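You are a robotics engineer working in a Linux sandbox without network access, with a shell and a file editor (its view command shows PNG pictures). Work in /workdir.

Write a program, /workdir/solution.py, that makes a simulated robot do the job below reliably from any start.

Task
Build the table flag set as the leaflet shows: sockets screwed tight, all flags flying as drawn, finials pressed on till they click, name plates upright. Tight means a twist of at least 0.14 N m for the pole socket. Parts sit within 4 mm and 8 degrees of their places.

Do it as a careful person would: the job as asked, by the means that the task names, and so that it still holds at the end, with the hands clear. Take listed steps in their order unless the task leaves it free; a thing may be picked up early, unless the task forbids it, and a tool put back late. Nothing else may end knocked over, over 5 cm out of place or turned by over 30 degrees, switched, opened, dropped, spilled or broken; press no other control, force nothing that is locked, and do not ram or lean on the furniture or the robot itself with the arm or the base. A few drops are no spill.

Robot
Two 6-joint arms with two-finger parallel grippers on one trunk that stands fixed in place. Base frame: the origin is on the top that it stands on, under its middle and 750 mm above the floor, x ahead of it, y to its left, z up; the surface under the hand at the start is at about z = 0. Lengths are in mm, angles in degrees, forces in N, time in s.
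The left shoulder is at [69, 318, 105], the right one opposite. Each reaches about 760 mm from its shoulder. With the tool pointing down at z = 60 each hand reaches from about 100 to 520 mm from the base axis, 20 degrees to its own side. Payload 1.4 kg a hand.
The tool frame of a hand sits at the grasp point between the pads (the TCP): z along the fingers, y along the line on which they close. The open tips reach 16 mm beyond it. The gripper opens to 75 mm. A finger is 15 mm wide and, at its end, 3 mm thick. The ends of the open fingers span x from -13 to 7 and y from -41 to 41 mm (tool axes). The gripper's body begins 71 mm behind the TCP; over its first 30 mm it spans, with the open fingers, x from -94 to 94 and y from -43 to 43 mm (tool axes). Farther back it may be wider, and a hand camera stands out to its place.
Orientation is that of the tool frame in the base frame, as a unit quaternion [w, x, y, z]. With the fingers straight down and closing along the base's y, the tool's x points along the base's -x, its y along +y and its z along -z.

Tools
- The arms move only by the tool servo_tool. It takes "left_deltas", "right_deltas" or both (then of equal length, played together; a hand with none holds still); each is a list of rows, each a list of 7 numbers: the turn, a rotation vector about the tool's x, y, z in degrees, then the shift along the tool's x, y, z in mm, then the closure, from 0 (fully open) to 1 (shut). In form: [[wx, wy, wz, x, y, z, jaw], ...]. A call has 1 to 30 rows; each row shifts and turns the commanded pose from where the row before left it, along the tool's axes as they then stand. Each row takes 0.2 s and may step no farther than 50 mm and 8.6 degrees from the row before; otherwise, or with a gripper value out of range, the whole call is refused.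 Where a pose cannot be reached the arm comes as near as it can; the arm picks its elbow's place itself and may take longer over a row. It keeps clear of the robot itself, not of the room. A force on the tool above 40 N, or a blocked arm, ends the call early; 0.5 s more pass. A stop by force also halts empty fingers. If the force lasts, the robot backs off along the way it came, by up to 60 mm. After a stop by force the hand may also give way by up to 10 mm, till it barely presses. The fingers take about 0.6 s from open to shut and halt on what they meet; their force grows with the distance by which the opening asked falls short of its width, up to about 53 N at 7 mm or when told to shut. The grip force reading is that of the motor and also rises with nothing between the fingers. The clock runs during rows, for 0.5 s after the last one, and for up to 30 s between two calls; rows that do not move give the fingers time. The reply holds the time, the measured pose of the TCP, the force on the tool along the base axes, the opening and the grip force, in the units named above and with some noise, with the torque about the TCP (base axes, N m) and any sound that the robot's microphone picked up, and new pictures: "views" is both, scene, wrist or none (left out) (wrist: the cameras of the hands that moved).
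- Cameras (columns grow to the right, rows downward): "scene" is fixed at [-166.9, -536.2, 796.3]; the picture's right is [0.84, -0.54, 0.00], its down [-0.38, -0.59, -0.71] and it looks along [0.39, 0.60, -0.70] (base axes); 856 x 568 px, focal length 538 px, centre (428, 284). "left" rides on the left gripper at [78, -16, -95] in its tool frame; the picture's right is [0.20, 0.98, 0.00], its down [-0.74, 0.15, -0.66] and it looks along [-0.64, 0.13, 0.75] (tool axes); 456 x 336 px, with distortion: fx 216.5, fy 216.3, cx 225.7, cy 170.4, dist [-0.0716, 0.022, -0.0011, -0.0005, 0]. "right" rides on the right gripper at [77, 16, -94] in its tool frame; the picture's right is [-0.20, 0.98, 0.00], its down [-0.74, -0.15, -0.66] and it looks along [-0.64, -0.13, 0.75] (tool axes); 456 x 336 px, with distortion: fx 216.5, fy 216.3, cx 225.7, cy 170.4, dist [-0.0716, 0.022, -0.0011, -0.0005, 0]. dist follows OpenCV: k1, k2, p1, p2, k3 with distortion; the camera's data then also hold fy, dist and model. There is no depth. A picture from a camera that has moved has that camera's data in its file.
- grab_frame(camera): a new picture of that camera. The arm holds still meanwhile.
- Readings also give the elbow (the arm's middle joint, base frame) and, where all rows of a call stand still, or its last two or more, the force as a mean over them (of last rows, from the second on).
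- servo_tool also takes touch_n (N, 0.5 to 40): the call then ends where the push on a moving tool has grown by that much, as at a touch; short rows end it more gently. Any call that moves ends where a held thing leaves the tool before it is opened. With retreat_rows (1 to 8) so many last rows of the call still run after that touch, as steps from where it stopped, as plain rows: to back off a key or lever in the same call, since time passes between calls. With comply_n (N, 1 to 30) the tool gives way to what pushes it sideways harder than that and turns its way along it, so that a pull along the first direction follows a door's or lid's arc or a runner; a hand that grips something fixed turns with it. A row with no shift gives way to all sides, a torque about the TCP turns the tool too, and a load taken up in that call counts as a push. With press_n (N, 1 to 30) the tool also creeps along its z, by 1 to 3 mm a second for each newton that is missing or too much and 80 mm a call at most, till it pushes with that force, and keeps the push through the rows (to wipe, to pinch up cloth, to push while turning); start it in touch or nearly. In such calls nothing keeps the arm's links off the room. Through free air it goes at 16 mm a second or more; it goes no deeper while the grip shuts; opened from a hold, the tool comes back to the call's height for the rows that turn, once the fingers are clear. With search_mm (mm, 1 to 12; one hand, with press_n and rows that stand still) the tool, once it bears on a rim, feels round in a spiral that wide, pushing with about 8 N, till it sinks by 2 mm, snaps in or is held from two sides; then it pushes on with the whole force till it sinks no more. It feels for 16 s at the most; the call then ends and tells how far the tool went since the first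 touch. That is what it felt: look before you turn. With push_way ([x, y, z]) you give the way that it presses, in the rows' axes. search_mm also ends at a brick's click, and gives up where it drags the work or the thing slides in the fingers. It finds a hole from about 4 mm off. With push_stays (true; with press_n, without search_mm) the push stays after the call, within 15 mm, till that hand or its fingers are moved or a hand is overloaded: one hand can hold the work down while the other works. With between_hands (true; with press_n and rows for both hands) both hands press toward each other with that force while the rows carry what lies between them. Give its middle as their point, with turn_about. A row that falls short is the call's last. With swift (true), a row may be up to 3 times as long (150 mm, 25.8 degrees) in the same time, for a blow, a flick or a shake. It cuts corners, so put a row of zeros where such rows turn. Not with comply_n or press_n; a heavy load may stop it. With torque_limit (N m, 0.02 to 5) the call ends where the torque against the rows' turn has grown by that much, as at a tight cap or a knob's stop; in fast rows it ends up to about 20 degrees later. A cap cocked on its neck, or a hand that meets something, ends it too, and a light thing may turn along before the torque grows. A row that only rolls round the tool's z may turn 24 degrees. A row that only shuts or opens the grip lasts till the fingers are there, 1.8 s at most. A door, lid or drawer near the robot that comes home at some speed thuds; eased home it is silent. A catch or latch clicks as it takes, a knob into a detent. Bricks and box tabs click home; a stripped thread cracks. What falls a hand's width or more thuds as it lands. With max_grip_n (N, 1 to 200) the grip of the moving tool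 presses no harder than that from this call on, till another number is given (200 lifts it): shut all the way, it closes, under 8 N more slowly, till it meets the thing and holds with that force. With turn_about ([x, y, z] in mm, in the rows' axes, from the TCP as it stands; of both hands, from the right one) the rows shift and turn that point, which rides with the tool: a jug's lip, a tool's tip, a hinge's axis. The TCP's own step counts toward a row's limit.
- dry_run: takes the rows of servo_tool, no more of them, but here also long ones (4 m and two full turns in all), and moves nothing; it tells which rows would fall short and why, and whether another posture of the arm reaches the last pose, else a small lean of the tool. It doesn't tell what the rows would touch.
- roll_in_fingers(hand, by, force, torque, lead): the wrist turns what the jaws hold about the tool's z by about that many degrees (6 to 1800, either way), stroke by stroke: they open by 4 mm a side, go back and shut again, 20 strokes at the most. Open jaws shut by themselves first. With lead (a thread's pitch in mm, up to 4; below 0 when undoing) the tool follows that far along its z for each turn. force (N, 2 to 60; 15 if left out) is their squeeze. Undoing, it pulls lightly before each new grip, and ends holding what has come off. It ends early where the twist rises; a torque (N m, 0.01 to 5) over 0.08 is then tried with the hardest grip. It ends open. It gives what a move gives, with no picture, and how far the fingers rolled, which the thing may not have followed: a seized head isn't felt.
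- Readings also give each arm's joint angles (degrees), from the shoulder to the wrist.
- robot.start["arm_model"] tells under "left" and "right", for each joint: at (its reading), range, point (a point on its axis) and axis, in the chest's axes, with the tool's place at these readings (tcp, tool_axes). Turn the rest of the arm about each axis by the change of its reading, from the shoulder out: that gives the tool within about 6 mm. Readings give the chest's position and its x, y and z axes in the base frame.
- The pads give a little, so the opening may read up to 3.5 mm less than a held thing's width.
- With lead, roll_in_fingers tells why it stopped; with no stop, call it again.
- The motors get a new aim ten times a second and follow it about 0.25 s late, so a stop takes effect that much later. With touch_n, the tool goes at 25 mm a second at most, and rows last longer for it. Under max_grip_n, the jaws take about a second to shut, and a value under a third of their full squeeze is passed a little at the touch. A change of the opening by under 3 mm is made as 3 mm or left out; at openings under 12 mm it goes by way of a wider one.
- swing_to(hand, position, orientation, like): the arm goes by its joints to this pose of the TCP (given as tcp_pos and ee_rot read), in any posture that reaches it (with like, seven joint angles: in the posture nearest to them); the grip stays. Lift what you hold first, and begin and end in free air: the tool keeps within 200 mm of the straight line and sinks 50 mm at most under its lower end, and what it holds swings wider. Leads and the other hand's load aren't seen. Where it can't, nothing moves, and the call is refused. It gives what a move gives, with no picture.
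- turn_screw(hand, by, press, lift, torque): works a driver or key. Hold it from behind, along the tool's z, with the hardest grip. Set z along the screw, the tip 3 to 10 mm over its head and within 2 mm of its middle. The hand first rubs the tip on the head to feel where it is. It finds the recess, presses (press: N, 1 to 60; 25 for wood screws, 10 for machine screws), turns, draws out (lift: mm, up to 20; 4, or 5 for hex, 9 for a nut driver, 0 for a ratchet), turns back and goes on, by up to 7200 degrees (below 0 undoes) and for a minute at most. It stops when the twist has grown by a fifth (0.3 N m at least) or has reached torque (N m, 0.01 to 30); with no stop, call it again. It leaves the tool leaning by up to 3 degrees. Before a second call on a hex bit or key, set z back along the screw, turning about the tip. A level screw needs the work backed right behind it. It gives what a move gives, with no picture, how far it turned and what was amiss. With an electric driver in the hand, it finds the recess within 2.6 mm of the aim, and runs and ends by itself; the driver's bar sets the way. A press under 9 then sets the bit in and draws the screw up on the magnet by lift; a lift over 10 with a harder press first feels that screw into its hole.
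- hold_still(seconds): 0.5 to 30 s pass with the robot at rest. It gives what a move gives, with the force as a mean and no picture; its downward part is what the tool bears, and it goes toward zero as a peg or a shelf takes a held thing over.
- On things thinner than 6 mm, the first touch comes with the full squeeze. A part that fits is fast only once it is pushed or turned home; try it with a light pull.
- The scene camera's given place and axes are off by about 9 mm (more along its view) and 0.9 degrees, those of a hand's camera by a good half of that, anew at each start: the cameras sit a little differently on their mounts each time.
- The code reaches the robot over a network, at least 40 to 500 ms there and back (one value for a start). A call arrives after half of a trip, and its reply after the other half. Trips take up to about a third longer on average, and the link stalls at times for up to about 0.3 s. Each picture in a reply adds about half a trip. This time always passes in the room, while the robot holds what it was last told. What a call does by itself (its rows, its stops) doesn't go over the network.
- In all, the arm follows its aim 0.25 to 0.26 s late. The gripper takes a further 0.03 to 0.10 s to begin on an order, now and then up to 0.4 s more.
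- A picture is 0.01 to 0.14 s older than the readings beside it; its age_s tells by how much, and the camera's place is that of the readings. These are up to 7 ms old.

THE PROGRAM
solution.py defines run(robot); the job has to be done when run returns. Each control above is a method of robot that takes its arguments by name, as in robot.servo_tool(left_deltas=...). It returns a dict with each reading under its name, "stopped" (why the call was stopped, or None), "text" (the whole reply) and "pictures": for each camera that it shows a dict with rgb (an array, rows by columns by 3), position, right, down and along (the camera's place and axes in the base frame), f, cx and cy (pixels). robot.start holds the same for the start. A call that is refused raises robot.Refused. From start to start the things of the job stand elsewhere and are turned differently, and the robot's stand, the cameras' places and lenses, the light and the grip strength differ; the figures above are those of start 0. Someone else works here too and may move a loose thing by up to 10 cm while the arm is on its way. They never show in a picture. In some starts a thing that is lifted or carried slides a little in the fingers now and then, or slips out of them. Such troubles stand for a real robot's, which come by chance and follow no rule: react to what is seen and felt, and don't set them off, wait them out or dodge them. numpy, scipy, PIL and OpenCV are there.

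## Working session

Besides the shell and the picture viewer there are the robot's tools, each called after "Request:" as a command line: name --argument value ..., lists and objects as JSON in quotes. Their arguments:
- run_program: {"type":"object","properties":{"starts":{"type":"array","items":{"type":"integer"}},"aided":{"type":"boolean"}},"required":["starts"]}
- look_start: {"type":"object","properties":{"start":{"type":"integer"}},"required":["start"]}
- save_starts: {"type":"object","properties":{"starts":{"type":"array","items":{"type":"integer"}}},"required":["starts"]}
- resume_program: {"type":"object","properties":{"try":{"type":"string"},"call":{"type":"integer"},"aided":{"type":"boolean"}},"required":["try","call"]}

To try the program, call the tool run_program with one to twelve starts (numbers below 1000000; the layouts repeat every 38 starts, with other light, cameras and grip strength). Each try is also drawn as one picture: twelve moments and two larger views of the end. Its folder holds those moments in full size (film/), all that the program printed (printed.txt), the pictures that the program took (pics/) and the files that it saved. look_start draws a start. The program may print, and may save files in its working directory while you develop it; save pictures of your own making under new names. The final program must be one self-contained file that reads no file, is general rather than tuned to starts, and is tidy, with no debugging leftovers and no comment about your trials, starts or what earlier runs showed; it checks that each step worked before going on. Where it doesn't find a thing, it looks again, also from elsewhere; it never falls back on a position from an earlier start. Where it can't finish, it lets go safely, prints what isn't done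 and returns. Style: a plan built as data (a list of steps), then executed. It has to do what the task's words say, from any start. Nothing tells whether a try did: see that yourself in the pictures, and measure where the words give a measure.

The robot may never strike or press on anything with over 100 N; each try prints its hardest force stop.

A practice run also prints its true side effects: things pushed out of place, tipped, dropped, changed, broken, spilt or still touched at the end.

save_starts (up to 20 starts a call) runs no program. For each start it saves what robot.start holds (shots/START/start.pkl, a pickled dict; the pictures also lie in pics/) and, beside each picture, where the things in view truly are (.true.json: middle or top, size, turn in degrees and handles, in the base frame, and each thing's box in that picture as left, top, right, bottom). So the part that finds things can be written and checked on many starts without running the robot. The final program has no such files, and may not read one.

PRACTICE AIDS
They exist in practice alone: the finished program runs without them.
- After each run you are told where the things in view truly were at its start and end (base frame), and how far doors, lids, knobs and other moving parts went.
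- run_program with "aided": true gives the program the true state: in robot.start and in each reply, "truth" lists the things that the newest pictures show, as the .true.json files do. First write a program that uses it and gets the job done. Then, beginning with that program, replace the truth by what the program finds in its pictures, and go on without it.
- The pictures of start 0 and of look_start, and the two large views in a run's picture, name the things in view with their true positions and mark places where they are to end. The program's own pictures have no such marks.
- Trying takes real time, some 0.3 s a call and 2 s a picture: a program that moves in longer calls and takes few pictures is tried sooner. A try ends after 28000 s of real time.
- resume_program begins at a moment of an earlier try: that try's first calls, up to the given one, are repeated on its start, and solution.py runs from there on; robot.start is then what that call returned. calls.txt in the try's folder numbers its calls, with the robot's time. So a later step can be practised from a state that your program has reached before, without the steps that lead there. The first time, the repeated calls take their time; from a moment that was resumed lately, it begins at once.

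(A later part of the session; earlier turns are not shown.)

```bash
cd /workdir && python t23.py; free -m; nproc
```

```text
1  l 25  |-0.11 0.18 r0.19 | 0.03 0.56 -0.05  0.03 r0.17 | 1.49 -0.65 -0.36  0.34 r0.26 |-0.22 0.46  0.05  0.05 r0.26 |-0.05 0.48 -0.02  0.01 r0.11 |-0.13 0.34 r0.23
1  r 23  | 0.10 0.30 r0.33 | 0.16 0.24 -0.09  0.09 r0.19 | 1.20 -0.43 -0.28  0.19 r0.37 | 0.21 0.71 -0.04 -0.00 r0.17 | 0.04 0.58 -0.14 -0.05 r0.18 | 0.14 0.55 r0.28
3  l 27  |-0.31 0.26 r0.25 |-0.03 0.30 -0.02  0.07 r0.22 | 0.37 0.01 -0.10  0.10 r0.43 | 0.10 0.30 -0.00  0.05 r0.26 |-0.14 0.64 -0.02 -0.04 r0.18 |-0.28 0.39 r0.25
3  r 30  | 0.13 0.29 r0.16 |-0.15 0.33  0.00  0.08 r0.20 |-0.15 1.25  0.05 -0.19 r0.26 |-0.06 0.59 -0.01  0.02 r0.23 |-0.03 0.56  0.02  0.05 r0.19 | 0.04 0.41 r0.21
7  l 30  |-0.09 0.21 r0.23 | 0.02 0.24  0.00  0.12 r0.24 |-0.63 -0.21  0.10  0.22 r0.26 | 0.13 0.33 -0.02  0.10 r0.20 |-0.04 0.41  0.09  0.13 r0.24 |-0.03 0.53 r0.17
7  r 46  |-0.03 0.20 r0.23 | 0.01 0.26 -0.03  0.06 r0.29 | 1.23 -0.85 -0.37  0.34 r0.57 | 0.10 0.72 -0.00 -0.02 r0.29 |-0.07 0.46  0.03  0.11 r0.22 |-0.12 0.52 r0.17
12 l 32  |-0.14 0.23 r0.19 |-0.05 0.20  0.01  0.12 r0.19 |-0.28 0.08 -0.00  0.15 r0.23 | 0.26 0.55 -0.03  0.05 r0.16 |-0.11 0.51 -0.01  0.07 r0.22 |-0.10 0.39 r0.17
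12 r 45  | 0.05 0.26 r0.25 | 0.29 0.59 -0.08  0.02 r0.33 |-2.82 1.83  0.79 -0.41 r0.83 | 0.12 0.42 -0.04  0.05 r0.17 | 0.01 0.48 -0.03  0.01 r0.13 |-0.05 0.36 r0.19
18 l 44  | 0.08 0.29 r0.23 | 0.09 0.16 -0.06  0.13 r0.23 | 0.04 -0.54 -0.04  0.26 r0.36 | 0.14 0.47 -0.04  0.03 r0.19 |-0.05 0.60  0.01 -0.06 r0.17 | 0.04 0.49 r0.19
18 r 42  | 0.15 0.31 r0.19 |-0.19 0.08  0.01  0.12 r0.26 |-0.43 0.16  0.11  0.05 r0.38 | 0.15 0.36 -0.02  0.05 r0.32 | 0.07 0.45 -0.07  0.02 r0.16 | 0.10 0.40 r0.18
25 l 37  | 0.03 0.19 r0.18 |-0.05 0.27 -0.00  0.09 r0.22 |-0.53 -0.02  0.12  0.14 r0.22 |-0.09 0.46  0.01  0.03 r0.15 |-0.05 0.46 -0.01  0.05 r0.10 | 0.08 0.45 r0.25
25 r 31  | 0.10 0.20 r0.17 |-0.18 0.22  0.00  0.09 r0.17 | 0.68 -0.56 -0.18  0.28 r0.21 |-0.12 0.37  0.03  0.04 r0.18 | 0.07 0.38 -0.10  0.07 r0.15 | 0.07 0.45 r0.17
34 l 38  |-0.00 0.26 r0.17 | 0.06 0.28 -0.03  0.09 r0.13 |-0.17 0.06  0.03  0.10 r0.23 |-0.03 0.62  0.01 -0.02 r0.16 | 0.08 0.55 -0.07 -0.04 r0.16 | 0.01 0.47 r0.23
34 r 35  |-0.03 0.20 r0.26 | 0.08 0.41 -0.06  0.07 r0.15 | 0.62 -0.71 -0.17  0.31 r0.26 | 0.23 0.62 -0.06 -0.00 r0.17 | 0.02 0.24 -0.04  0.17 r0.19 |-0.11 0.43 r0.29
36 l 36  |-0.03 0.29 r0.22 | 0.06 0.24 -0.02  0.10 r0.13 |-0.58 0.78  0.15 -0.04 r0.17 | 0.02 0.43 -0.01  0.04 r0.22 | 0.18 0.37 -0.05 -0.00 r0.30 | 0.10 0.41 r0.27
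36 r 40  |-0.13 0.27 r0.22 | 0.02 0.24 -0.01  0.09 r0.19 |-0.68 1.25  0.17 -0.22 r0.38 | 0.18 0.40 -0.01  0.03 r0.24 |-0.05 0.55 -0.04 -0.00 r0.15 |-0.09 0.36 r0.20
1  l 17  |-0.04 0.09 r0.21 | 0.07 0.50 -0.01  0.03 r0.17 | 0.67 -0.50 -0.17  0.29 r0.36 | 0.12 0.50 -0.03  0.01 r0.16 |-0.03 0.44  0.00  0.11 r0.17 |-0.03 0.28 r0.29
1  r 16  |-0.05 0.39 r0.25 | 0.02 0.10 -0.01  0.12 r0.11 | 0.10 0.23 -0.04  0.07 r0.25 | 0.30 0.45 -0.06  0.06 r0.19 | 0.00 0.76 -0.08 -0.15 r0.18 | 0.03 0.65 r0.29
               total        used        free      shared  buff/cache   available
Mem:            3987         395        3414          13         401        3591
Swap:              0           0           0
2
```

```bash
cd /workdir && python - <<'EOF'
import re
s=open('src/f_arm.py').read()
s=s.replace('''FRICTION = np.array([0.3, 0.55, 0.45, 0.5, 0.5, 0.4])  # degrees that a joint trails its aim
SHAKE = np.array([0.35, 0.65, -0.45, -0.5, -0.55, 0.45])
ROW_MM, ROW_DEGREES = 48.0, 8.3
''','''SHAKE = np.outer((1.5, -1.1, 0.7, -0.3, 0), (0.35, 0.65, -0.45, -0.5, -0.55, 0.45))
ROW_MM, ROW_DEGREES = 48.0, 8.3


def friction(q):
    """Degrees that each joint trails its aim."""
    return np.array([0.25, 0.27, 0.1, 0.48, 0.48, 0.43]) + (0, 0.09, 0.13, 0.02, 0.03, 0) * np.abs(weight_torques(q)) / STIFFNESS
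''')
s=s.replace('''        self.way = np.zeros(6)
        self.leads = np.array([-FRICTION, FRICTION])
''','''        self.way, self.bias = np.zeros(6), np.zeros(6)
''')
a=s.index('    def servo('); b=s.index('    def renew_aim')
s=s[:a]+'''    def drive(self, aims, **options):
        """Sends the joints through these aims, and tells why they were stopped, if they were."""
        rows = self.rows(aims)
        for first in range(0, len(rows), 30):
            self.take_readings(self.robot.servo_tool(**{f"{self.name}_deltas": rows[first:first + 30]}, **options))
            if self.reply["stopped"]:
                self.aim, self.aim_known = self.read, False
                return self.reply["stopped"]
        return None

    def servo(self, aims, **options):
        if self.drive(aims, **options):
            raise Trouble(f"the {self.name} arm was stopped: {self.reply['stopped']}")

'''+s[b:]
a=s.index('    def follow('); b=s.index('    def travel')
s=s[:a]+'''    def aims_for(self, path):
        """Aims that take the joints through true angles in spite of their friction, and the way that each then went last."""
        last, way, aims = self.joints, self.way, []
        lead = np.clip(self.aim - self.read, -friction(last) - 0.4, friction(last) + 0.4)
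        for q, usual in zip(path, friction(path)):
            most = np.maximum(usual, np.abs(lead) - 0.03 * np.abs(q - last))
            lead = np.clip(lead + 2 * (q - last), np.where(lead < 0, -most, -usual), np.where(lead > 0, most, usual))
            way, last = np.clip(way + (q - last) / 0.15, -1, 1), q
            aims.append(self.build.read_joints(q, way) + lead)
        return np.array(aims), way

    def follow(self, path, extra=0.0):
        """Moves through true joint angles, a row for each."""
        aims, self.way = self.aims_for(np.array(path))
        self.servo(aims + extra)

'''+s[b:]
a=s.index('    def line('); b=s.index('    def set_opening')
s=s[:a]+'''    def postures(self, tools):
        path = self.solve(tools)
        if self.leeway(path).min() < -1.5:
            raise Trouble(f"the {self.name} arm can't reach that far")
        return path

    def glide(self, goal, step=10.0):
        """Moves the tool in a straight line, by at most step mm a row."""
        way = offset(goal, self.tool)
        count = int(max(length(way[:3]), 2.5 * length(way[3:])) / step + 2.5)
        self.follow(self.postures(nudge(self.tool, way * eased(count)[:, None])))

    def line_up(self, goal, way, within, tries=3, point=(0, 0, 0)):
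        """Comes up to a pose along a way, after shaking the joints loose, till a point of the tool is near enough to its line."""
        path = self.postures(pose(position=np.outer(np.linspace(-9, 0, 5), way)) @ goal)
        going = np.clip((path[-1] - path[0]) / 0.7, -1, 1)
        wanted = self.build.read_joints(path, going)
        for _ in range(tries):
            self.servo(np.concatenate([wanted[0] + SHAKE, wanted[1:] + friction(path[-1]) * going]) + self.bias)
            self.way, self.bias = going, np.clip(self.bias + 0.7 * (wanted[-1] - self.read), -1.5, 1.5)
            miss = carry(self.tool, [point])[0] - carry(goal, [point])[0]
            print("      line up", miss, self.bias)
            if length(miss - 0.6 * (miss @ way) * way) < within:
                break

    def push_offset(self, point, force):
        """What to add to the joint aims for the hand to push with a force at a point."""
        return joint_torques(self.frames(self.joints), point, force) / STIFFNESS

'''+s[b:]
s=s.replace('''        self.follow(path)

    def postures''','''        self.follow(path)
        self.bias = np.zeros(6)
        if np.abs(self.aim - self.read).max() > 3:
            self.aim, self.aim_known = self.read, False

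    def postures''')
open('src/f_arm.py','w').write(s)
s=open('src/i_cell.py').read()
s=s.replace("arm.follow(path[np.isfinite(path).all(1)], free=False)","arm.follow(path[np.isfinite(path).all(1)])")
open('src/i_cell.py','w').write(s)
EOF
sed -n 60,125p src/f_arm.py; cat src/c_colours.py; grep -n "leads\|lose_aim\|settle\|creep\|free=" src/*.py
```

```text
    def leeway(self, q):
        """Degrees left to the nearest joint limit; far below 0 where there is no posture."""
        read = q - self.build.zero
        return np.nan_to_num(np.minimum(read - JOINT_LOW, JOINT_HIGH - read).min(-1), nan=-99)

    def rows(self, aims):
        """Servo rows that take the commanded pose through these joint aims."""
        rows, jaw = [], float(np.clip(1 - self.opening / OPENING, 0, 1))
        for aim in np.clip(aims, JOINT_LOW + 0.3, JOINT_HIGH - 0.3):
            for count in itertools.count(1):
                tools = links(self.stated_root, np.linspace(self.aim, aim, count + 1))[:, 6]
                steps = untwist(inverse(tools[:-1]) @ tools[1:])
                if length(steps[:, :3]).max() < ROW_MM and length(steps[:, 3:]).max() < ROW_DEGREES:
                    break
            rows += [[*map(float, step[3:]), *map(float, step[:3]), jaw] for step in steps]
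            self.aim = aim
        return rows

    def drive(self, aims, **options):
        """Sends the joints through these aims, and tells why they were stopped, if they were."""
        rows = self.rows(aims)
        for first in range(0, len(rows), 30):
            self.take_readings(self.robot.servo_tool(**{f"{self.name}_deltas": rows[first:first + 30]}, **options))
            if self.reply["stopped"]:
                self.aim, self.aim_known = self.read, False
                return self.reply["stopped"]
        return None

    def servo(self, aims, **options):
        if self.drive(aims, **options):
            raise Trouble(f"the {self.name} arm was stopped: {self.reply['stopped']}")

    def renew_aim(self):
        """Sets the commanded pose afresh, so that it is known again. Only for use in free air."""
        aim = np.clip(self.read, JOINT_LOW + 1, JOINT_HIGH - 1)
        tool, mirror = links(self.stated_root, aim)[6], -self.side
        like = [mirror * aim[0], aim[1], 0, aim[2], aim[3], mirror * aim[4] + 90, mirror * aim[5]]
        self.take_readings(self.robot.swing_to(hand=self.name, position=tool[:3, 3].tolist(), like=[float(a) for a in like],
                                               orientation=np.roll(Rotation.from_matrix(tool[:3, :3]).as_quat(), 1).tolist()))
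        self.aim, self.aim_known = aim, True

    def aims_for(self, path):
        """Aims that take the joints through true angles in spite of their friction, and the way that each then went last."""
        last, way, aims = self.joints, self.way, []
        lead = np.clip(self.aim - self.read, -friction(last) - 0.4, friction(last) + 0.4)
        for q, usual in zip(path, friction(path)):
            most = np.maximum(usual, np.abs(lead) - 0.03 * np.abs(q - last))
            lead = np.clip(lead + 2 * (q - last), np.where(lead < 0, -most, -usual), np.where(lead > 0, most, usual))
            way, last = np.clip(way + (q - last) / 0.15, -1, 1), q
            aims.append(self.build.read_joints(q, way) + lead)
        return np.array(aims), way

    def follow(self, path, extra=0.0):
        """Moves through true joint angles, a row for each."""
        aims, self.way = self.aims_for(np.array(path))
        self.servo(aims + extra)

    def travel(self, stops):
        """Moves in straight lines of the joints through the given postures."""
        path, last = [], self.joints
        for stop in stops:
            tools = self.frames(np.linspace(last, stop, 8))[:, 6]
            steps = untwist(inverse(tools[:-1]) @ tools[1:])
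            rows = max(7 * length(steps[:, :3]).max() / 44, 7 * length(steps[:, 3:]).max() / 7.6, np.abs(stop - last).max() / 7)
            path += list(last + (stop - last) * eased(int(rows) + 4)[:, None])


# ---------------------------------------------------------------- colours

def ramp(value, none, full):
    return np.clip((value - none) / (full - none), 0, 1)


# For each material: its shares of green and blue, and its brightest channel where the table's is 150.
# Each range is given as (too low, low enough, high enough, too high).
ANY = (-2, -1, 998, 999)
COLOURS = {
    "grip": (ANY, (0.2, 0.26, 0.42, 0.48), (-2, -1, 60, 95)),
    "black": (ANY, (0.15, 0.21, 0.4, 0.46), (-2, -1, 50, 75)),
    "brass": ((0.285, 0.315, 0.42, 0.45), (-2, -1, 0.165, 0.215), (15, 30, 998, 999)),
    "wood": ((0.318, 0.333, 0.362, 0.378), (0.18, 0.21, 0.275, 0.305), (45, 75, 998, 999)),
    "mahogany": ((0.25, 0.275, 0.312, 0.328), (0.13, 0.17, 0.26, 0.295), (20, 35, 125, 160)),
    "red": ((-2, -1, 0.225, 0.27), (-2, -1, 0.25, 0.29), (25, 45, 998, 999)),
    "blue": ((0.22, 0.25, 0.34, 0.37), (0.38, 0.44, 998, 999), (25, 45, 998, 999)),
    "pale": ((0.305, 0.322, 0.35, 0.365), (0.265, 0.3, 0.36, 0.39), (55, 85, 998, 999)),
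}


def likeness(rgb, colour):
    """How well balanced RGB values go with a material, from 0 to 1."""
    red, green, blue = (rgb[..., k] + 1 for k in range(3))
    total, result = red + green + blue, 1
    for value, (none, low, high, over) in zip((green / total, blue / total, np.maximum(np.maximum(red, green), blue)), COLOURS[colour]):
        result = result * ramp(value, none, low) * ramp(value, over, high)
    return result
src/a_geometry.py:73:    """The nudge that leads from origin to T."""
src/f_arm.py:22:    """One arm. It is told true poses; it turns them into what the motors must read, and leads their friction."""
src/l_handling.py:109:    arm.settle(tool @ shift(z=-9), 1.2, 2)
src/l_handling.py:111:    arm.creep(tool, 1.2, 1)
src/l_handling.py:114:    arm.glide(shift(z=rise) @ arm.tool, 8, free=False)
src/l_handling.py:124:    arm.creep(shift(z=6) @ tool, 1, 1)
src/l_handling.py:125:    arm.glide(tool, 3, free=False)
```

```bash
cd /workdir && python - <<'EOF'
s=open('src/b_shapes.py').read()
s=s.replace("    score: float = 0.0\n\n    def pieces","    score: float = 0.0\n    support: float = 0.0\n\n    def pieces")
open('src/b_shapes.py','w').write(s)
s=open('src/h_search.py').read()
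s=s.replace("def fit_thing(kind, start, views, others, slack=None, reaches=(7, 4, 3, 2)):","def fit_thing(kind, start, views, others, slack=None, reaches=(7, 4, 3, 2), pivot=None):")
s=s.replace("""    fit = fit_outline(kind.drawn, start, views, slack, [piece for other in near for piece in other.pieces()], reaches, pivot=kind.middle)""",
"""    blockers = [piece for other in near for piece in other.pieces()]
    fit = fit_outline(kind.drawn, start, views, slack, blockers, reaches, pivot=kind.middle if pivot is None else pivot)""")
s=s.replace("ramp(fit.count, 0, 30)))","ramp(fit.count, 0, 30)), fit.support if fit.count > 12 else np.nan)")
open('src/h_search.py','w').write(s)
s=open('src/i_cell.py').read()
s=s.replace("        self.busy, self.views, self.bare = None, [], None\n","        self.busy, self.views, self.bare = None, [], None\n        self.mounted = {}  # the parts that are on the base, by their kind and place\n")
s=s.replace('''    def others(self, *but):''','''    @property
    def base(self):
        return self.all(BASE)[0]

    def loose(self, kind):
        """The parts of a kind that are not yet on the base, a held one first."""
        return sorted((thing for thing in self.all(kind) if thing not in self.mounted.values()), key=lambda thing: not self.holder(thing))

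    def others(self, *but):''')
open('src/i_cell.py','w').write(s)

s=open('src/l_handling.py').read()
a=s.index("    slack, others = (1.5"); b=s.index("# ---------------------------------------------------------------- taking and setting")
s=s[:a]+'''    slack, others = (1.5, 1.5, 1.5, 3, 3, 3), cell.others(thing)
    seen = fit_thing(thing.kind, thing.pose, [view], others, slack, (4, 3, 2))
    before = thing.pose
    if seen.support < 0.3 and seen.score < 0.5 * min(thing.score, SURE):
        raise Trouble(f"the {thing.kind.name} has moved ({seen.score:.2f} {seen.support:.2f})")
    thing.pose = fit_thing(thing.kind, thing.pose, [view, *views], others, slack, (3, 2, 2)).pose
    print(f"    confirmed {seen.score:.2f} {seen.support:.2f}", offset(thing.pose, before))


'''+s[b:]
a=s.index("    arm.glide(tool @ shift(z=-9), 8)"); b=s.index('    print("    pick miss"')
s=s[:a]+'''    arm.glide(tool @ shift(z=-19), 8)
    arm.line_up(tool @ shift(z=-10), tool[:3, Z], 1.1)
    arm.glide(tool, 4)
'''+s[b:]
s=s.replace("arm.glide(shift(z=rise) @ arm.tool, 8, free=False)","arm.glide(shift(z=rise) @ arm.tool, 8)")
s=s.replace('''    arm.glide(shift(z=6) @ tool, 8)
    arm.creep(shift(z=6) @ tool, 1, 1)
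    arm.glide(tool, 3, free=False)
''','''    arm.glide(shift(z=14) @ tool, 8)
    arm.line_up(shift(z=5) @ tool, -UP, 1.5, 2)
    arm.glide(tool, 3)
''')
s=s.replace("cell.all(BASE)[0]","cell.base")
open('src/l_handling.py','w').write(s)
EOF
cat > src/m_fitting.py <<'EOF'


# ---------------------------------------------------------------- bringing a part into its seat

HOVER = 3.0


def seat(cell, place, height):
    return cell.base.pose @ shift(*place, height)


def move_base(cell, to):
    change = to @ inverse(cell.base.pose)
    for thing in (cell.base, *cell.mounted.values()):
        thing.pose = change @ thing.pose


def sight_base(cell, view, point):
    """Sets the base, and all that is on it, to where this view shows it near a point."""
    base = cell.base
    seen = fit_thing(BASE, base.pose, [view], cell.others(base), (3, 3, 0.8, 0.15, 0.15, 0.6), (6, 4, 3, 2), carry(inverse(base.pose), [point])[0])
    print(f"    base seen {seen.score:.2f} {seen.support:.2f}", carry(seen.pose @ inverse(base.pose), [point])[0] - point, wrap(heading(seen.pose) - heading(base.pose)).round(2))
    if seen.support < 0.35:
        raise Trouble("the base has moved")
    if seen.support > 0:
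        move_base(cell, seen.pose)


def likeliest_spot(misses, capture):
    """Where a hole most likely is, from its supposed place, after the part has met its rim at these spots."""
    steps = np.arange(-8, 8.1, 0.5)
    spots = np.dstack(np.meshgrid(steps, steps))
    belief = (1 + (length(spots) / 2.5) ** 2) ** -2.5
    for miss in misses:
        belief *= 1 - 0.92 * np.exp(-length((spots - miss) / capture) ** 4)
    return spots.reshape(-1, 2)[cv2.GaussianBlur(belief, (0, 0), sigmaX=1.2 * capture[0], sigmaY=1.2 * capture[1]).argmax()]


def insert(cell, move, target, rim, sight, capture, probe):
    """Feels the held part into the hole or onto the pin of a target, whose rim lies that high above the move's goal.

    sight(view) finds the target afresh. capture is how far off the part may be along the target's x and y,
    and probe how far below the rim it is sent."""
    arm, part, misses = move.arm, move.arm.held, []
    at_rim = inverse(target.pose) @ move.goal @ shift(z=rim)

    def tool(height):
        return target.pose @ shift(*aside, height) @ at_rim @ arm.grasp

    def line_up(tries):
        arm.line_up(tool(HOVER), -UP, 0.45 * min(capture), tries, inverse(arm.grasp)[:3, 3])

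    aside = np.zeros(2)
    cell.go(arm, arm.postures(tool(HOVER + 14)))
    sight(check_grip(arm))
    for attempt in range(12):
        aside = likeliest_spot(misses, np.array(capture))
        if attempt % 4 == 0:
            line_up(1)
            sight(check_grip(arm))
        line_up(4)
        arm.glide(shift(z=-HOVER - probe) @ arm.tool, 3)
        reached = (inverse(target.pose) @ part.pose)[:3, 3] - at_rim[:3, 3]
        print("    peck", aside, "reached", reached, arm.force)
        if reached[Z] < -0.42 * probe:
            return
        misses.append(reached[:2])
        arm.glide(tool(HOVER + 6), 5)
    raise Trouble(f"the {part.kind.name} doesn't find its seat")


def push(arm, point, force, rows=4):
    """Bears on a point with a force for a moment, shaking the joints so that all of it comes through."""
    start, offset_ = arm.read, arm.push_offset(point, force)
    shares = np.r_[np.linspace(0, 1, rows + 1)[1:]]
    arm.servo(np.concatenate([start + np.outer(shares, offset_), start + offset_ + 0.6 * SHAKE]))
EOF
cat > src/n_sockets.py <<'EOF'


# ---------------------------------------------------------------- sockets

ROUND = np.arange(0, 360, 15)
SOCKET_GRIPS = Grips(SOCKET, 17.3, 31, 25, lambda x, height, tilt, depth: ((height - 28) / 6) ** 2 + (tilt / 60) ** 2 + ((depth - 6) / 7) ** 2,
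                     [0], (22, 26, 30, 34), ROUND, np.arange(-135, 136, 7.5), (2, 6, 9.5, 12.5))
SOCKET_END_GRIPS = Grips(SOCKET, 38, 50, 25, lambda x, height, tilt, depth: 2 + ((depth - 6) / 7) ** 2,
                         [0], [0], (0, 180), np.arange(-180, 180, 7.5), (2, 6, 9.5), shift(z=19) @ turn(X, 90))
SOCKET_RESTS = ((SOCKET.rests[0], (0, 8, -8, 15, -15, 22, -22, 28, -28)), (SOCKET.rests[1], (0, -11, 10, -22, 20)))
SOCKET_SEATED = 22.0
STROKE_STEP = 7.5


def socket_errand(cell, socket, stud):
    def move(arm, grips, grasps, costs):
        fit = (lean(grasps) > 115) & (grips is SOCKET_GRIPS)
        return cheapest_move(cell, arm, socket, grips, grasps[fit], costs[fit], all_round(seat(cell, stud, SOCKET_SEATED)), 0, LIFT)

    return Errand(socket, (SOCKET_GRIPS, SOCKET_END_GRIPS), LIFT, move, SOCKET_RESTS)


def place_socket(cell, k):
    socket = cell.loose(SOCKET)[0]
    move = fetch(cell, socket_errand(cell, socket, STUDS[k]))
    move.goal = seat(cell, STUDS[k], SOCKET_SEATED) @ turn(Z, heading(inverse(cell.base.pose) @ move.goal))
    insert(cell, move, cell.base, STUD_TOP + 1 - SOCKET_SEATED, lambda view: sight_base(cell, view, socket.pose[:3, 3]), (1.4, 1.4), 8)
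    push(move.arm, socket.pose[:3, 3], -4 * UP)
    print("    pushed to", (inverse(seat(cell, STUDS[k], 0)) @ socket.pose)[:3, 3])
    let_go(move.arm)
    socket.pose, cell.mounted[SOCKET, k] = seat(cell, STUDS[k], SOCKET_SEATED + 2), socket
    withdraw(move.arm, 30)


def best_stroke(cell, socket):
    """The arm, and the tool's poses in the socket's frame, for a long clockwise stroke with the tool near upright."""
    choices = []
    for arm, tilt in itertools.product(cell.arms, (0, 12, -12, 25, -25, 40, 55)):
        grasps = turn(Z, np.arange(720, 0, -STROKE_STEP)) @ shift(z=27) @ turn(Y, 180 - tilt) @ shift(2.5, 0, -6)
        tools = socket.pose @ grasps
        costs = reach_costs(arm, tools, 10)
        near = np.isfinite(costs)
        costs[near] += room_costs(cell.space(arm, work_hand(arm, SOCKET_GRIPS), [socket]), tools[near], 10)
        for rows, first in itertools.product(range(5, 28, 2), range(len(grasps) // 2)):
            choices.append((60 / rows + abs(tilt) / 12 + 0.6 * costs[first:first + rows].mean(), arm, grasps[first:first + rows]))
    cost, arm, grasps = min(choices, key=lambda choice: choice[0])
    if not np.isfinite(cost):
        raise Trouble("no hand gets round the socket")
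    return arm, grasps


def screw_socket(cell, k):
    """Turns the socket stroke by stroke till it seats, and then on with the hardest grip till the twist is well above what is asked."""
    socket = cell.mounted[SOCKET, k]
    arm, grasps = best_stroke(cell, socket)
    print("    stroke", arm.name, len(grasps), 180 - lean(grasps[0]))
    arm.grips, seated, turned = SOCKET_GRIPS, False, 0
    cell.go(arm, arm.postures(socket.pose @ grasps[0] @ shift(z=-30)), SOCKET_GRIPS.opening)
    sight_base(cell, arm.look(), socket.pose[:3, 3])
    arm.glide(socket.pose @ grasps[0], 8)
    while turned < 8 * 360:
        arm.set_opening(0, max_grip_n=200 if seated else 20)
        if not gripping(arm):
            raise Trouble("the socket is not on its stud")
        aims, arm.way = arm.aims_for(arm.postures(socket.pose @ (grasps[0] @ turn(Z, 0) if False else (turn(Z, -np.arange(1, 21) * 2.0) @ grasps[0] if seated else grasps[1:]))))
        stop = arm.drive(aims, torque_limit=0.24 if seated else 0.15)
        stroke = -heading(inverse(socket.pose) @ arm.tool @ inverse(grasps[0])) % 360
        print(f"    turned {stroke:.0f} stop {stop} w {arm.width:.1f}", arm.reply[arm.name + "_wrist_torque"], (inverse(socket.pose) @ arm.tool @ inverse(grasps[0]))[:3, 3])
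        arm.set_opening(SOCKET_GRIPS.opening)
        turned += wrap(stroke - 150) + 150
        if stop and seated and wrap(stroke) < 16:
            socket.pose = seat(cell, STUDS[k], SOCKET_SEATED)
            return withdraw(arm, 30)
        seated = bool(stop)
        back = turn(Z, -(wrap(stroke - 150) + 150) * (1 - eased(int(max(wrap(stroke - 150) + 150, 0) / 7.5) + 3))) @ grasps[0]
        arm.follow(arm.postures(socket.pose @ back))
        if not seated:
            sight_base(cell, arm.look(), socket.pose[:3, 3])
    raise Trouble("the socket doesn't get tight")
EOF
rm src/m_sockets.py
cat > src/o_poles.py <<'EOF'


# ---------------------------------------------------------------- poles

POLE_GRIPS = Grips(POLE, 7.7, 24, 30, lambda x, height, tilt, depth: ((height - 60) / 45) ** 2 + ((abs(tilt) - 55) / 40) ** 2 + ((depth - 5) / 7) ** 2,
                   [0], (48, 56, 64, 100, 120, 140), ROUND, np.arange(-130, 131, 10), (2, 6, 10))
POLE_SEATED = 37.0


def pole_errand(cell, pole, stud):
    def move(arm, grips, grasps, costs):
        return cheapest_move(cell, arm, pole, grips, grasps, costs, all_round(seat(cell, stud, POLE_SEATED)), 0, 40)

    return Errand(pole, (POLE_GRIPS,), 40, move)


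def place_pole(cell, k):
    pole = cell.loose(POLE)[0]
    move = fetch(cell, pole_errand(cell, pole, STUDS[k]))
    arm = move.arm
    insert(cell, move, cell.base, SOCKET_SEATED + 38 - POLE_SEATED, lambda view: sight_base(cell, view, pole.pose[:3, 3]), (1.3, 1.3), 10)
    for _ in range(3):
        arm.glide(shift(z=-8) @ arm.tool, 3)
        print("    down to", (inverse(seat(cell, STUDS[k], 0)) @ pole.pose)[:3, 3], lean(pole.pose), arm.force, arm.reply["text"][-150:])
    push(arm, pole.pose[:3, 3], -8 * UP)
    print("    pushed to", (inverse(seat(cell, STUDS[k], 0)) @ pole.pose)[:3, 3], arm.reply["text"][-150:])
    check_grip(arm)
    let_go(arm)
    pole.pose, cell.mounted[POLE, k] = seat(cell, STUDS[k], POLE_SEATED), pole
    withdraw(arm)
EOF
cat > x2.py <<'EOF'
STEPS=[(take_stock,)]+[(f,k) for k in range(3) for f in (place_socket,screw_socket)]+[(place_pole,k) for k in range(3)]
def run(robot):
    cell,i,state=begin(robot)
    for a in cell.arms:
        if not hasattr(a,'bias'): a.bias=np.zeros(6)
    if not hasattr(cell,'mounted'): cell.mounted={}
    try:
        for i in range(i,len(STEPS)):
            f,*a=STEPS[i]; print('##',f.__name__,a); f(cell,*a); checkpoint(cell,i+1,f.__name__)
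            print(truths(cell,'socket','pole','base'))
    except Exception: traceback.print_exc(file=sys.stdout)
    finish(cell)
EOF
python build.py dev.py x2.py && python -c "import solution" && head -c 600 runs/012_start1/printed.txt; python - <<'EOF'
import pickle
print(pickle.load(open('/workdir/runs/012_start1/ck_0062.pkl','rb')))
EOF
```

```text
arms calibrated on 416 points, 0.37 pixels off
347 [('leafle', 0.0), ('laundr', 0.0), ('base', 0.75), ('office', 0.73), ('German', 0.57), ('Chines', 0.6), ('flag b', 0.74), ('China ', 0.33), ('German', 0.95), ('pole b', 0.8), ('pole', 0.94), ('pole', 0.94), ('pole', 0.92), ('socket', 0.75), ('socket', 0.7), ('socket', 0.69), ('finial', 0.8), ('finial', 0.6), ('finial', 0.58)]
== ck 62 clock 136 cpu 24 next 1 stock
    socket scores 0.84, 1.5 mm from where it was, lean 89
Traceback (most recent call last):
  File "solution.py", line 1860, in run
    move=fetch(cell,socket_errand(cell,socket,STU(135.9, [-29.5, -25.4, 0.0, 84.1, 69.7, 90.4, 0.1, -70.0, -16.3, 0.0, 110.8, 71.5, 43.7, 96.9], 62, 1, 'stock')
```

Request:
resume_program --try "012_start1" --call 62 --aided true

```text
start 1: the program ran to its end; ended at 921 s after 251 calls; force stops 0; side effects: flag socket is still touched; picture: runs/021_start1/film.png
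truly, at the start (base frame, mm): flag set base middle [275.0, 12.0, 17.0], turned -11.0 degrees; flag pole middle [288.0, 365.0, 87.0], turned -90.0 degrees; chinese table flag middle [410.0, -263.0, 12.0], turned -45.0 degrees; flag pole middle [348.0, 365.0, 87.0], turned -90.0 degrees; office flag middle [252.0, -185.0, 9.0], turned -121.0 degrees; flag pole middle [408.0, 365.0, 87.0], turned -90.0 degrees; german table flag middle [348.0, -252.0, 37.0], turned -90.0 degrees; china name plate middle [348.0, -385.0, 25.0], turned 0.0 degrees; germany name plate middle [348.0, -350.0, 25.0], turned 0.0 degrees; pole socket middle [362.0, 282.0, 20.0], turned 97.0 degrees; finial middle [307.0, 431.0, 8.0], turned -62.0 degrees; pole socket middle [457.0, 192.0, 16.0], turned -7.0 degrees; finial middle [385.0, 207.0, 16.0], turned -125.0 degrees; pole socket middle [447.0, 260.0, 22.0], turned 57.0 degrees; finial middle [232.0, 227.0, 8.0], turned 34.0 degrees; pole board middle [348.0, 295.0, 18.0], turned -90.0 degrees
truly, at the end (base frame, mm): flag set base middle [274.0, 11.0, 17.0], turned -10.0 degrees; flag pole middle [288.0, 365.0, 87.0], turned -90.0 degrees; chinese table flag middle [410.0, -263.0, 12.0], turned -45.0 degrees; flag pole middle [348.0, 365.0, 87.0], turned -90.0 degrees; office flag middle [252.0, -185.0, 9.0], turned -121.0 degrees; flag pole middle [408.0, 365.0, 87.0], turned -90.0 degrees; german table flag middle [348.0, -252.0, 37.0], turned -90.0 degrees; china name plate middle [348.0, -385.0, 25.0], turned 0.0 degrees; germany name plate middle [348.0, -350.0, 25.0], turned 0.0 degrees; pole socket middle [248.0, 34.0, 41.0], turned 92.0 degrees; finial middle [307.0, 431.0, 8.0], turned -62.0 degrees; pole socket middle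 [351.0, 15.0, 41.0], turned 51.0 degrees; finial middle [385.0, 207.0, 16.0], turned -125.0 degrees; pole socket middle [145.0, 53.0, 41.0], turned 28.0 degrees; finial middle [233.0, 227.0, 8.0], turned 40.0 degrees; leaflet middle [597.0, 112.0, 133.0], turned -91.0 degrees
 -0.1 ] [0.3  0.14 0.4  0.71 0.2  0.75]
    base seen 0.72 0.89 [ 1.01 -0.13  0.82] 0.1
      line up [-0.85  0.38 -1.79] [-0.08 -0.08 -0.17  0.05  0.26 -0.17]
      line up [ 0.3   0.64 -0.74] [-0.06 -0.28  0.22 -0.4   0.55 -0.19]
      line up [-0.51  0.8  -3.37] [-0.07 -0.44 -0.   -0.19  0.7  -0.06]
      line up [-0.09  0.37 -1.11] [-0.05 -0.56  0.11 -0.31  0.87 -0.14]
    peck [0. 0.] reached [-1.08 -0.47 -3.86] [3.8 1.2 4.2]
    pushed to [-0.79  0.49 27.16]
== ck 269 clock 753 cpu 8 next 6 place_socket
[('flag set base', [274.0, 11.0, 17.0], -10.0, 0), ('flag pole', [288.0, 365.0, 87.0], -90.0, 0), ('flag pole', [348.0, 365.0, 87.0], -90.0, 0), ('flag pole', [408.0, 365.0, 87.0], -90.0, 0), ('pole socket', [248.0, 34.0, 41.0], 92.0, 0), ('pole socket', [351.0, 15.0, 45.0], 41.0, 0), ('pole socket', [145.0, 53.0, 41.0], 28.0, 0), ('pole board', [348.0, 295.0, 18.0], -90.0, 0)]
## screw_socket [2]
    stroke right 25 11.999999999999972
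    base seen 0.61 0.78 [-1.25  1.14 -1.28] 0.17
    turned 180 stop None w 17.4 [0.19, -0.04, 0.06] [ 2.37 -0.8   0.68]
    base seen 0.67 0.83 [ 0.1  -0.46 -0.01] -0.07
    turned 180 stop None w 17.4 [0.28, -0.04, 0.13] [-1.16  0.74 -0.68]
    base seen 0.66 0.81 [-0.37 -0.16  0.15] -0.01
    turned 180 stop None w 17.1 [0.25, -0.2, 0.03] [-1.49  1.64 -1.53]
    base seen 0.67 0.81 [0.15 0.16 0.02] 0.06
    turned 180 stop None w 16.7 [0.22, -0.14, 0.05] [-0.99  1.11 -1.35]
    base seen 0.68 0.80 [-0.02  0.06 -0.02] -0.0
    turned 180 stop None w 16.4 [0.25, -0.14, 0.09] [-1.16  0.96 -1.58]
    base seen 0.67 0.84 [0.23 0.28 0.06] 0.05
    turned 180 stop None w 16.4 [0.21, -0.05, 0.09] [-1.3   0.46 -1.9 ]
    base seen 0.65 0.76 [ 0.4  -0.08 -0.17] -0.07
    turned 180 stop None w 16.7 [0.27, -0.1, 0.08] [-1.31  0.22  0.66]
    base seen 0.66 0.75 [ 1.95  1.3  -0.36] 0.3
    turned 179 stop None w 17.7 [0.36, -0.12, 0.17] [-0.88 -2.42  4.6 ]
    base seen 0.36 0.30 [ 7.71 -0.29  1.55] -0.26
Traceback (most recent call last):
  File "solution.py", line 2080, in run
    f,*a=STEPS[i]; print('##',f.__name__,a); f(cell,*a); checkpoint(cell,i+1,f.__name__)
                                             ~^^^^^^^^^
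  File "solution.py", line 1959, in screw_socket
    sight_base(cell, arm.look(), socket.pose[:3, 3])
    ~~~~~~~~~~^^^^^^^^^^^^^^^^^^^^^^^^^^^^^^^^^^^^^^
  File "solution.py", line 1829, in sight_base
    raise Trouble("the base has moved")
<run_path>.Trouble: the base has moved
end clock 921.2 cpu 9 calls 313
```

```bash
cd /workdir && grep -v "base seen\|^\[" runs/021_start1/printed.txt | cut -c1-170 | head -150
```

```text
resumed (np.float64(0.0), '/workdir/runs/012_start1/ck_0062.pkl') 1 stock
## place_socket [0]
    socket scores 0.86, 1.2 mm from where it was, lean 90
    move: left cost 12.7 grasp at [-9.18 -3.08 19.  ] tilt 90 goal [308.51 109.31  14.13] lean 90
    confirmed 0.90 0.96 [ 0.08  0.14  0.05  0.96 -0.74 -0.08]
      line up [ 0.03 -0.18  0.76] [ 0.01  0.07  0.02 -0.01 -0.03 -0.09]
    pick miss [ 0.09 -0.21  0.87  0.08  0.25 -0.05]
    in hand: width 37.8 support 0.96 n 148 [-0.14 -0.04 -0.25 -0.09 -0.31  0.41] [0.23 0.1  0.3  0.35 1.85 0.31]
    move: left cost 10.4 grasp at [-7.68 -2.28 18.96] tilt 90 goal [310.64 114.47  14.13] lean 90
    in hand: width 37.8 support 0.96 n 147 [-0.05 -0.02  0.05 -0.1   0.05 -0.08] [0.23 0.1  0.3  0.35 1.86 0.31]
      line up [-0.45  0.24 -0.11] [ 0.03 -0.24  0.26 -0.35  0.04  0.07]
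    set down miss [-0.51  0.41 -0.14  0.41  0.3   0.1 ]
    socket scores 0.69, 2.6 mm from where it was, lean 101
    move: left cost 6.3 grasp at [-10.35   0.    41.08] tilt 60 goal [154.64  53.03  22.51] lean 1
    confirmed 0.67 0.96 [-0.48 -0.08  0.35  0.41 -0.13  0.55]
      line up [ 1.99 -0.89  1.37] [-0.06 -0.19  0.29  0.06  0.1  -0.18]
      line up [-0.81  0.12 -0.14] [ 0.   -0.15  0.31 -0.1   0.07 -0.15]
    pick miss [-0.03  0.03  0.44  0.12  0.   -0.03]
    in hand: width 16.1 support 0.91 n 122 [ 0.65 -0.3  -1.47  0.13 -0.73 -0.15] [0.37 0.15 0.52 0.86 0.36 0.64]
    move: left cost 1.9 grasp at [-9.87 -0.29 39.73] tilt 61 goal [154.64  53.03  22.51] lean 1
    in hand: width 16.1 support 0.96 n 123 [ 0.12 -0.05 -0.15 -0.04  0.07  0.07] [0.37 0.14 0.51 0.86 0.34 0.62]
      line up [ 1.21  1.23 -0.41] [-0.2   0.03  0.11 -0.18  0.29 -0.18]
    in hand: width 16.1 support 0.97 n 123 [ 0.17 -0.03 -0.23  0.06 -0.15  0.17] [0.37 0.14 0.51 0.86 0.34 0.61]
      line up [-0.1   1.41 -2.92] [-0.19 -0.01  0.04  0.06  0.83 -0.21]
      line up [0.26 0.02 0.  ] [-0.12  0.09  0.19 -0.05  1.08  0.05]
    peck [0. 0.] reached [-0.12 -2.63  1.9 ] [1.3 0.7 5.7]
      line up [ 0.1  -0.09  0.19] [-0.14 -0.09  0.32 -0.25  1.   -0.18]
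    peck [0. 0.] reached [ 0.45 -0.73 -3.44] [-1.7  2.   4.9]
    pushed to [ 1.02 -0.28 27.76]
== ck 111 clock 258 cpu 5 next 2 place_socket
## screw_socket [0]
    stroke left 27 0.0
    turned 195 stop None w 17.4 [0.0, 0.16, 0.14] [-2.17 -1.72 -1.18]
    turned 195 stop None w 16.4 [-0.04, -0.02, 0.1] [-5.69 -3.96  0.13]
    turned 195 stop None w 16.4 [-0.04, -0.08, 0.11] [-5.2  -3.1   0.67]
    turned 194 stop None w 16.4 [-0.32, -0.12, 0.1] [-4.29 -3.03  1.02]
    turned 195 stop None w 16.4 [-0.23, -0.16, 0.05] [-5.84 -3.61  0.48]
    turned 195 stop None w 16.4 [-0.24, -0.11, 0.15] [-5.15 -3.53  0.11]
    turned 195 stop None w 16.4 [-0.21, -0.03, 0.07] [-6.19 -3.93  0.38]
    turned 153 stop stopped in row 23 (left hand): the torque grew by the amount asked; the commanded pose is now the measured one w 16.4 [0.03, 0.01, -0.07] [-2.59 -4.02
    turned 29 stop stopped in row 16 (left hand): the torque grew by the amount asked; the commanded pose is now the measured one w 16.1 [-0.38, -0.13, 0.03] [ 1.75  0.16
    turned 1 stop stopped in row 3 (left hand): the torque grew by the amount asked; the commanded pose is now the measured one w 17.1 [-0.4, -0.08, -0.02] [-0.13  0.17 -
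== ck 161 clock 445 cpu 6 next 3 screw_socket
## place_socket [1]
    socket scores 0.73, 2.0 mm from where it was, lean 101
    move: left cost 6.3 grasp at [-9.99  2.68 37.08] tilt 60 goal [258.12  29.78  22.34] lean 1
    confirmed 0.59 0.93 [-0.5   0.22 -0.24 -1.11  0.4  -0.41]
      line up [-0.91  1.17 -2.3 ] [-0.13 -0.24 -0.08  0.03  0.04 -0.03]
      line up [-0.94  0.25 -1.3 ] [-0.24 -0.39 -0.02 -0.19 -0.15 -0.19]
      line up [2.43 0.63 3.52] [-0.29 -0.06  0.01  0.14 -0.05 -0.22]
    pick miss [ 0.99  0.57  0.8   0.01 -0.15  0.01]
    in hand: width 16.1 support 0.94 n 142 [ 0.79 -0.35  0.06  0.03 -0.17 -0.58] [0.33 0.13 0.45 0.86 0.32 0.6 ]
    move: left cost 2.2 grasp at [-9.89  2.27 35.18] tilt 60 goal [258.12  29.78  22.34] lean 1
    in hand: width 16.1 support 0.99 n 143 [ 0.37 -0.1  -0.42  0.08  0.26  0.05] [0.32 0.14 0.44 0.85 0.3  0.58]
      line up [ 1.46  1.83 -4.44] [-0.16 -0.26 -0.08  0.37  0.5  -0.15]
    in hand: width 16.1 support 0.94 n 146 [-0.24 -0.01  0.31  0.24  0.51  0.51] [0.32 0.14 0.44 0.85 0.33 0.6 ]
      line up [-0.03  2.25 -1.17] [-0.36 -0.33  0.   -0.12  0.8  -0.43]
      line up [ 0.49 -0.63  0.17] [-0.34 -0.46  0.14 -0.14  0.68 -0.37]
      line up [-0.89  0.59  0.31] [-0.35 -0.57  0.37 -0.78  0.76 -0.65]
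      line up [-0.09  0.3   0.11] [-0.38 -0.48  0.3  -0.73  0.77 -0.58]
    peck [0. 0.] reached [ 0.48 -2.49  2.83] [ 0.2 -0.1  5.5]
      line up [ 0.26  0.29 -0.31] [-0.38 -0.27  0.11 -0.38  0.93 -0.44]
    peck [0. 0.] reached [ 0.33 -1.58  2.12] [-1.   1.1  6.4]
      line up [-0.96  0.62  0.07] [-0.39 -0.18  0.05 -0.55  1.01 -0.59]
      line up [-0.11 -0.08 -1.54] [-0.37 -0.27 -0.1  -0.18  1.01 -0.61]
      line up [ 0.09 -0.06 -1.06] [-0.36 -0.52  0.04 -0.28  1.01 -0.77]
    peck [0.  0.5] reached [ 0.76 -0.27 -3.4 ] [0.  0.9 5. ]
    pushed to [ 1.85  2.53 26.96]
== ck 196 clock 518 cpu 7 next 4 place_socket
## screw_socket [1]
    stroke left 27 0.0
    turned 195 stop None w 16.4 [-0.03, 0.1, 0.13] [ 0.58 -0.68 -1.3 ]
    turned 195 stop None w 16.4 [0.06, 0.08, 0.08] [ 0.06 -3.96 -1.25]
    turned 195 stop None w 16.4 [0.18, 0.27, 0.15] [ 1.46 -4.17 -1.12]
    turned 195 stop None w 16.4 [0.28, 0.22, 0.11] [ 2.22 -3.47 -1.  ]
    turned 195 stop None w 16.4 [-0.01, 0.13, 0.11] [ 2.36 -2.83 -1.81]
    turned 195 stop None w 16.4 [0.21, 0.35, 0.11] [ 3.17 -2.37 -1.38]
    turned 195 stop None w 16.4 [0.14, 0.15, 0.12] [ 2.44 -2.58 -2.06]
    turned 165 stop stopped in row 24 (left hand): the torque grew by the amount asked; the commanded pose is now the measured one w 16.4 [0.04, 0.01, 0.0] [ 4.3  -0.66 -
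    turned 3 stop stopped in row 3 (left hand): the torque grew by the amount asked; the commanded pose is now the measured one w 17.1 [0.01, 0.06, 0.03] [ 3.86 -2.32 -1.
== ck 242 clock 695 cpu 8 next 5 screw_socket
## place_socket [2]
    socket scores 0.79, 2.7 mm from where it was, lean 83
    move: left cost 2.2 grasp at [-5.4   0.   34.03] tilt 45 goal [356.09  11.34  21.34] lean 0
    confirmed 0.69 0.94 [-0.67 -0.49  0.24  0.26 -0.47 -0.23]
      line up [-2.02  1.78 -2.12] [-0.15 -0.08 -0.02 -0.38 -0.1  -0.05]
      line up [-1.73  0.12 -0.67] [-0.11  0.02 -0.18 -0.47 -0.06  0.03]
      line up [ 0.93 -0.66 -0.9 ] [-0.03 -0.12 -0.23 -0.11  0.06  0.05]
    pick miss [-1.45 -0.39 -1.1  -0.05  0.14 -0.06]
    in hand: width 16.4 support 0.95 n 153 [ 0.53 -0.24  0.92 -0.56  1.77 -0.57] [0.31 0.13 0.41 0.71 0.21 0.75]
    move: left cost 0.0 grasp at [-6.03 -0.34 33.64] tilt 43 goal [356.09  11.34  21.34] lean 0
    in hand: width 16.4 support 0.96 n 150 [ 0.54  0.03 -0.92 -0.5  -0.44 -0.36] [0.3  0.14 0.41 0.72 0.21 0.75]
      line up [ 0.5   1.54 -0.93] [-0.13  0.06 -0.18  0.15  0.11 -0.08]
    in hand: width 16.4 support 0.98 n 150 [ 0.02  0.04 -0.01 -0.11  0.09 -0.1 ] [0.3  0.14 0.4  0.71 0.2  0.75]
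      line up [-0.85  0.38 -1.79] [-0.08 -0.08 -0.17  0.05  0.26 -0.17]
      line up [ 0.3   0.64 -0.74] [-0.06 -0.28  0.22 -0.4   0.55 -0.19]
      line up [-0.51  0.8  -3.37] [-0.07 -0.44 -0.   -0.19  0.7  -0.06]
      line up [-0.09  0.37 -1.11] [-0.05 -0.56  0.11 -0.31  0.87 -0.14]
    peck [0. 0.] reached [-1.08 -0.47 -3.86] [3.8 1.2 4.2]
    pushed to [-0.79  0.49 27.16]
== ck 269 clock 753 cpu 8 next 6 place_socket
## screw_socket [2]
    stroke right 25 11.999999999999972
    turned 180 stop None w 17.4 [0.19, -0.04, 0.06] [ 2.37 -0.8   0.68]
    turned 180 stop None w 17.4 [0.28, -0.04, 0.13] [-1.16  0.74 -0.68]
    turned 180 stop None w 17.1 [0.25, -0.2, 0.03] [-1.49  1.64 -1.53]
    turned 180 stop None w 16.7 [0.22, -0.14, 0.05] [-0.99  1.11 -1.35]
    turned 180 stop None w 16.4 [0.25, -0.14, 0.09] [-1.16  0.96 -1.58]
    turned 180 stop None w 16.4 [0.21, -0.05, 0.09] [-1.3   0.46 -1.9 ]
    turned 180 stop None w 16.7 [0.27, -0.1, 0.08] [-1.31  0.22  0.66]
    turned 179 stop None w 17.7 [0.36, -0.12, 0.17] [-0.88 -2.42  4.6 ]
Traceback (most recent call last):
  File "solution.py", line 2080, in run
    f,*a=STEPS[i]; print('##',f.__name__,a); f(cell,*a); checkpoint(cell,i+1,f.__name__)
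                                             ~^^^^^^^^^
  File "solution.py", line 1959, in screw_socket
    sight_base(cell, arm.look(), socket.pose[:3, 3])
    ~~~~~~~~~~^^^^^^^^^^^^^^^^^^^^^^^^^^^^^^^^^^^^^^
  File "solution.py", line 1829, in sight_base
    raise Trouble("the base has moved")
<run_path>.Trouble: the base has moved
end clock 921.2 cpu 9 calls 313
```

```bash
cd /workdir && ls runs/021_start1/views | tail -12 | tr '\n' ' '; python - <<'EOF'
from vv import *
cs=calls('021_start1')[-4:]
ims=[]
for c in cs:
    v=vload('021_start1',c); b=[t for t in v.things if t.kind is BASE][0]
    so=min([t for t in v.things if t.kind is SOCKET],key=lambda t:length(t.middle()-v.tool[:3,3]))
    ims.append(shot(v,so.middle(),70,500,[b,so],str(c)))
cv2.imwrite('v/a.png',mont(ims,2))
EOF
```

```text
0257.pkl 0259.pkl 0261.pkl 0272.pkl 0278.pkl 0283.pkl 0288.pkl 0293.pkl 0298.pkl 0303.pkl 0308.pkl 0313.pkl 
```

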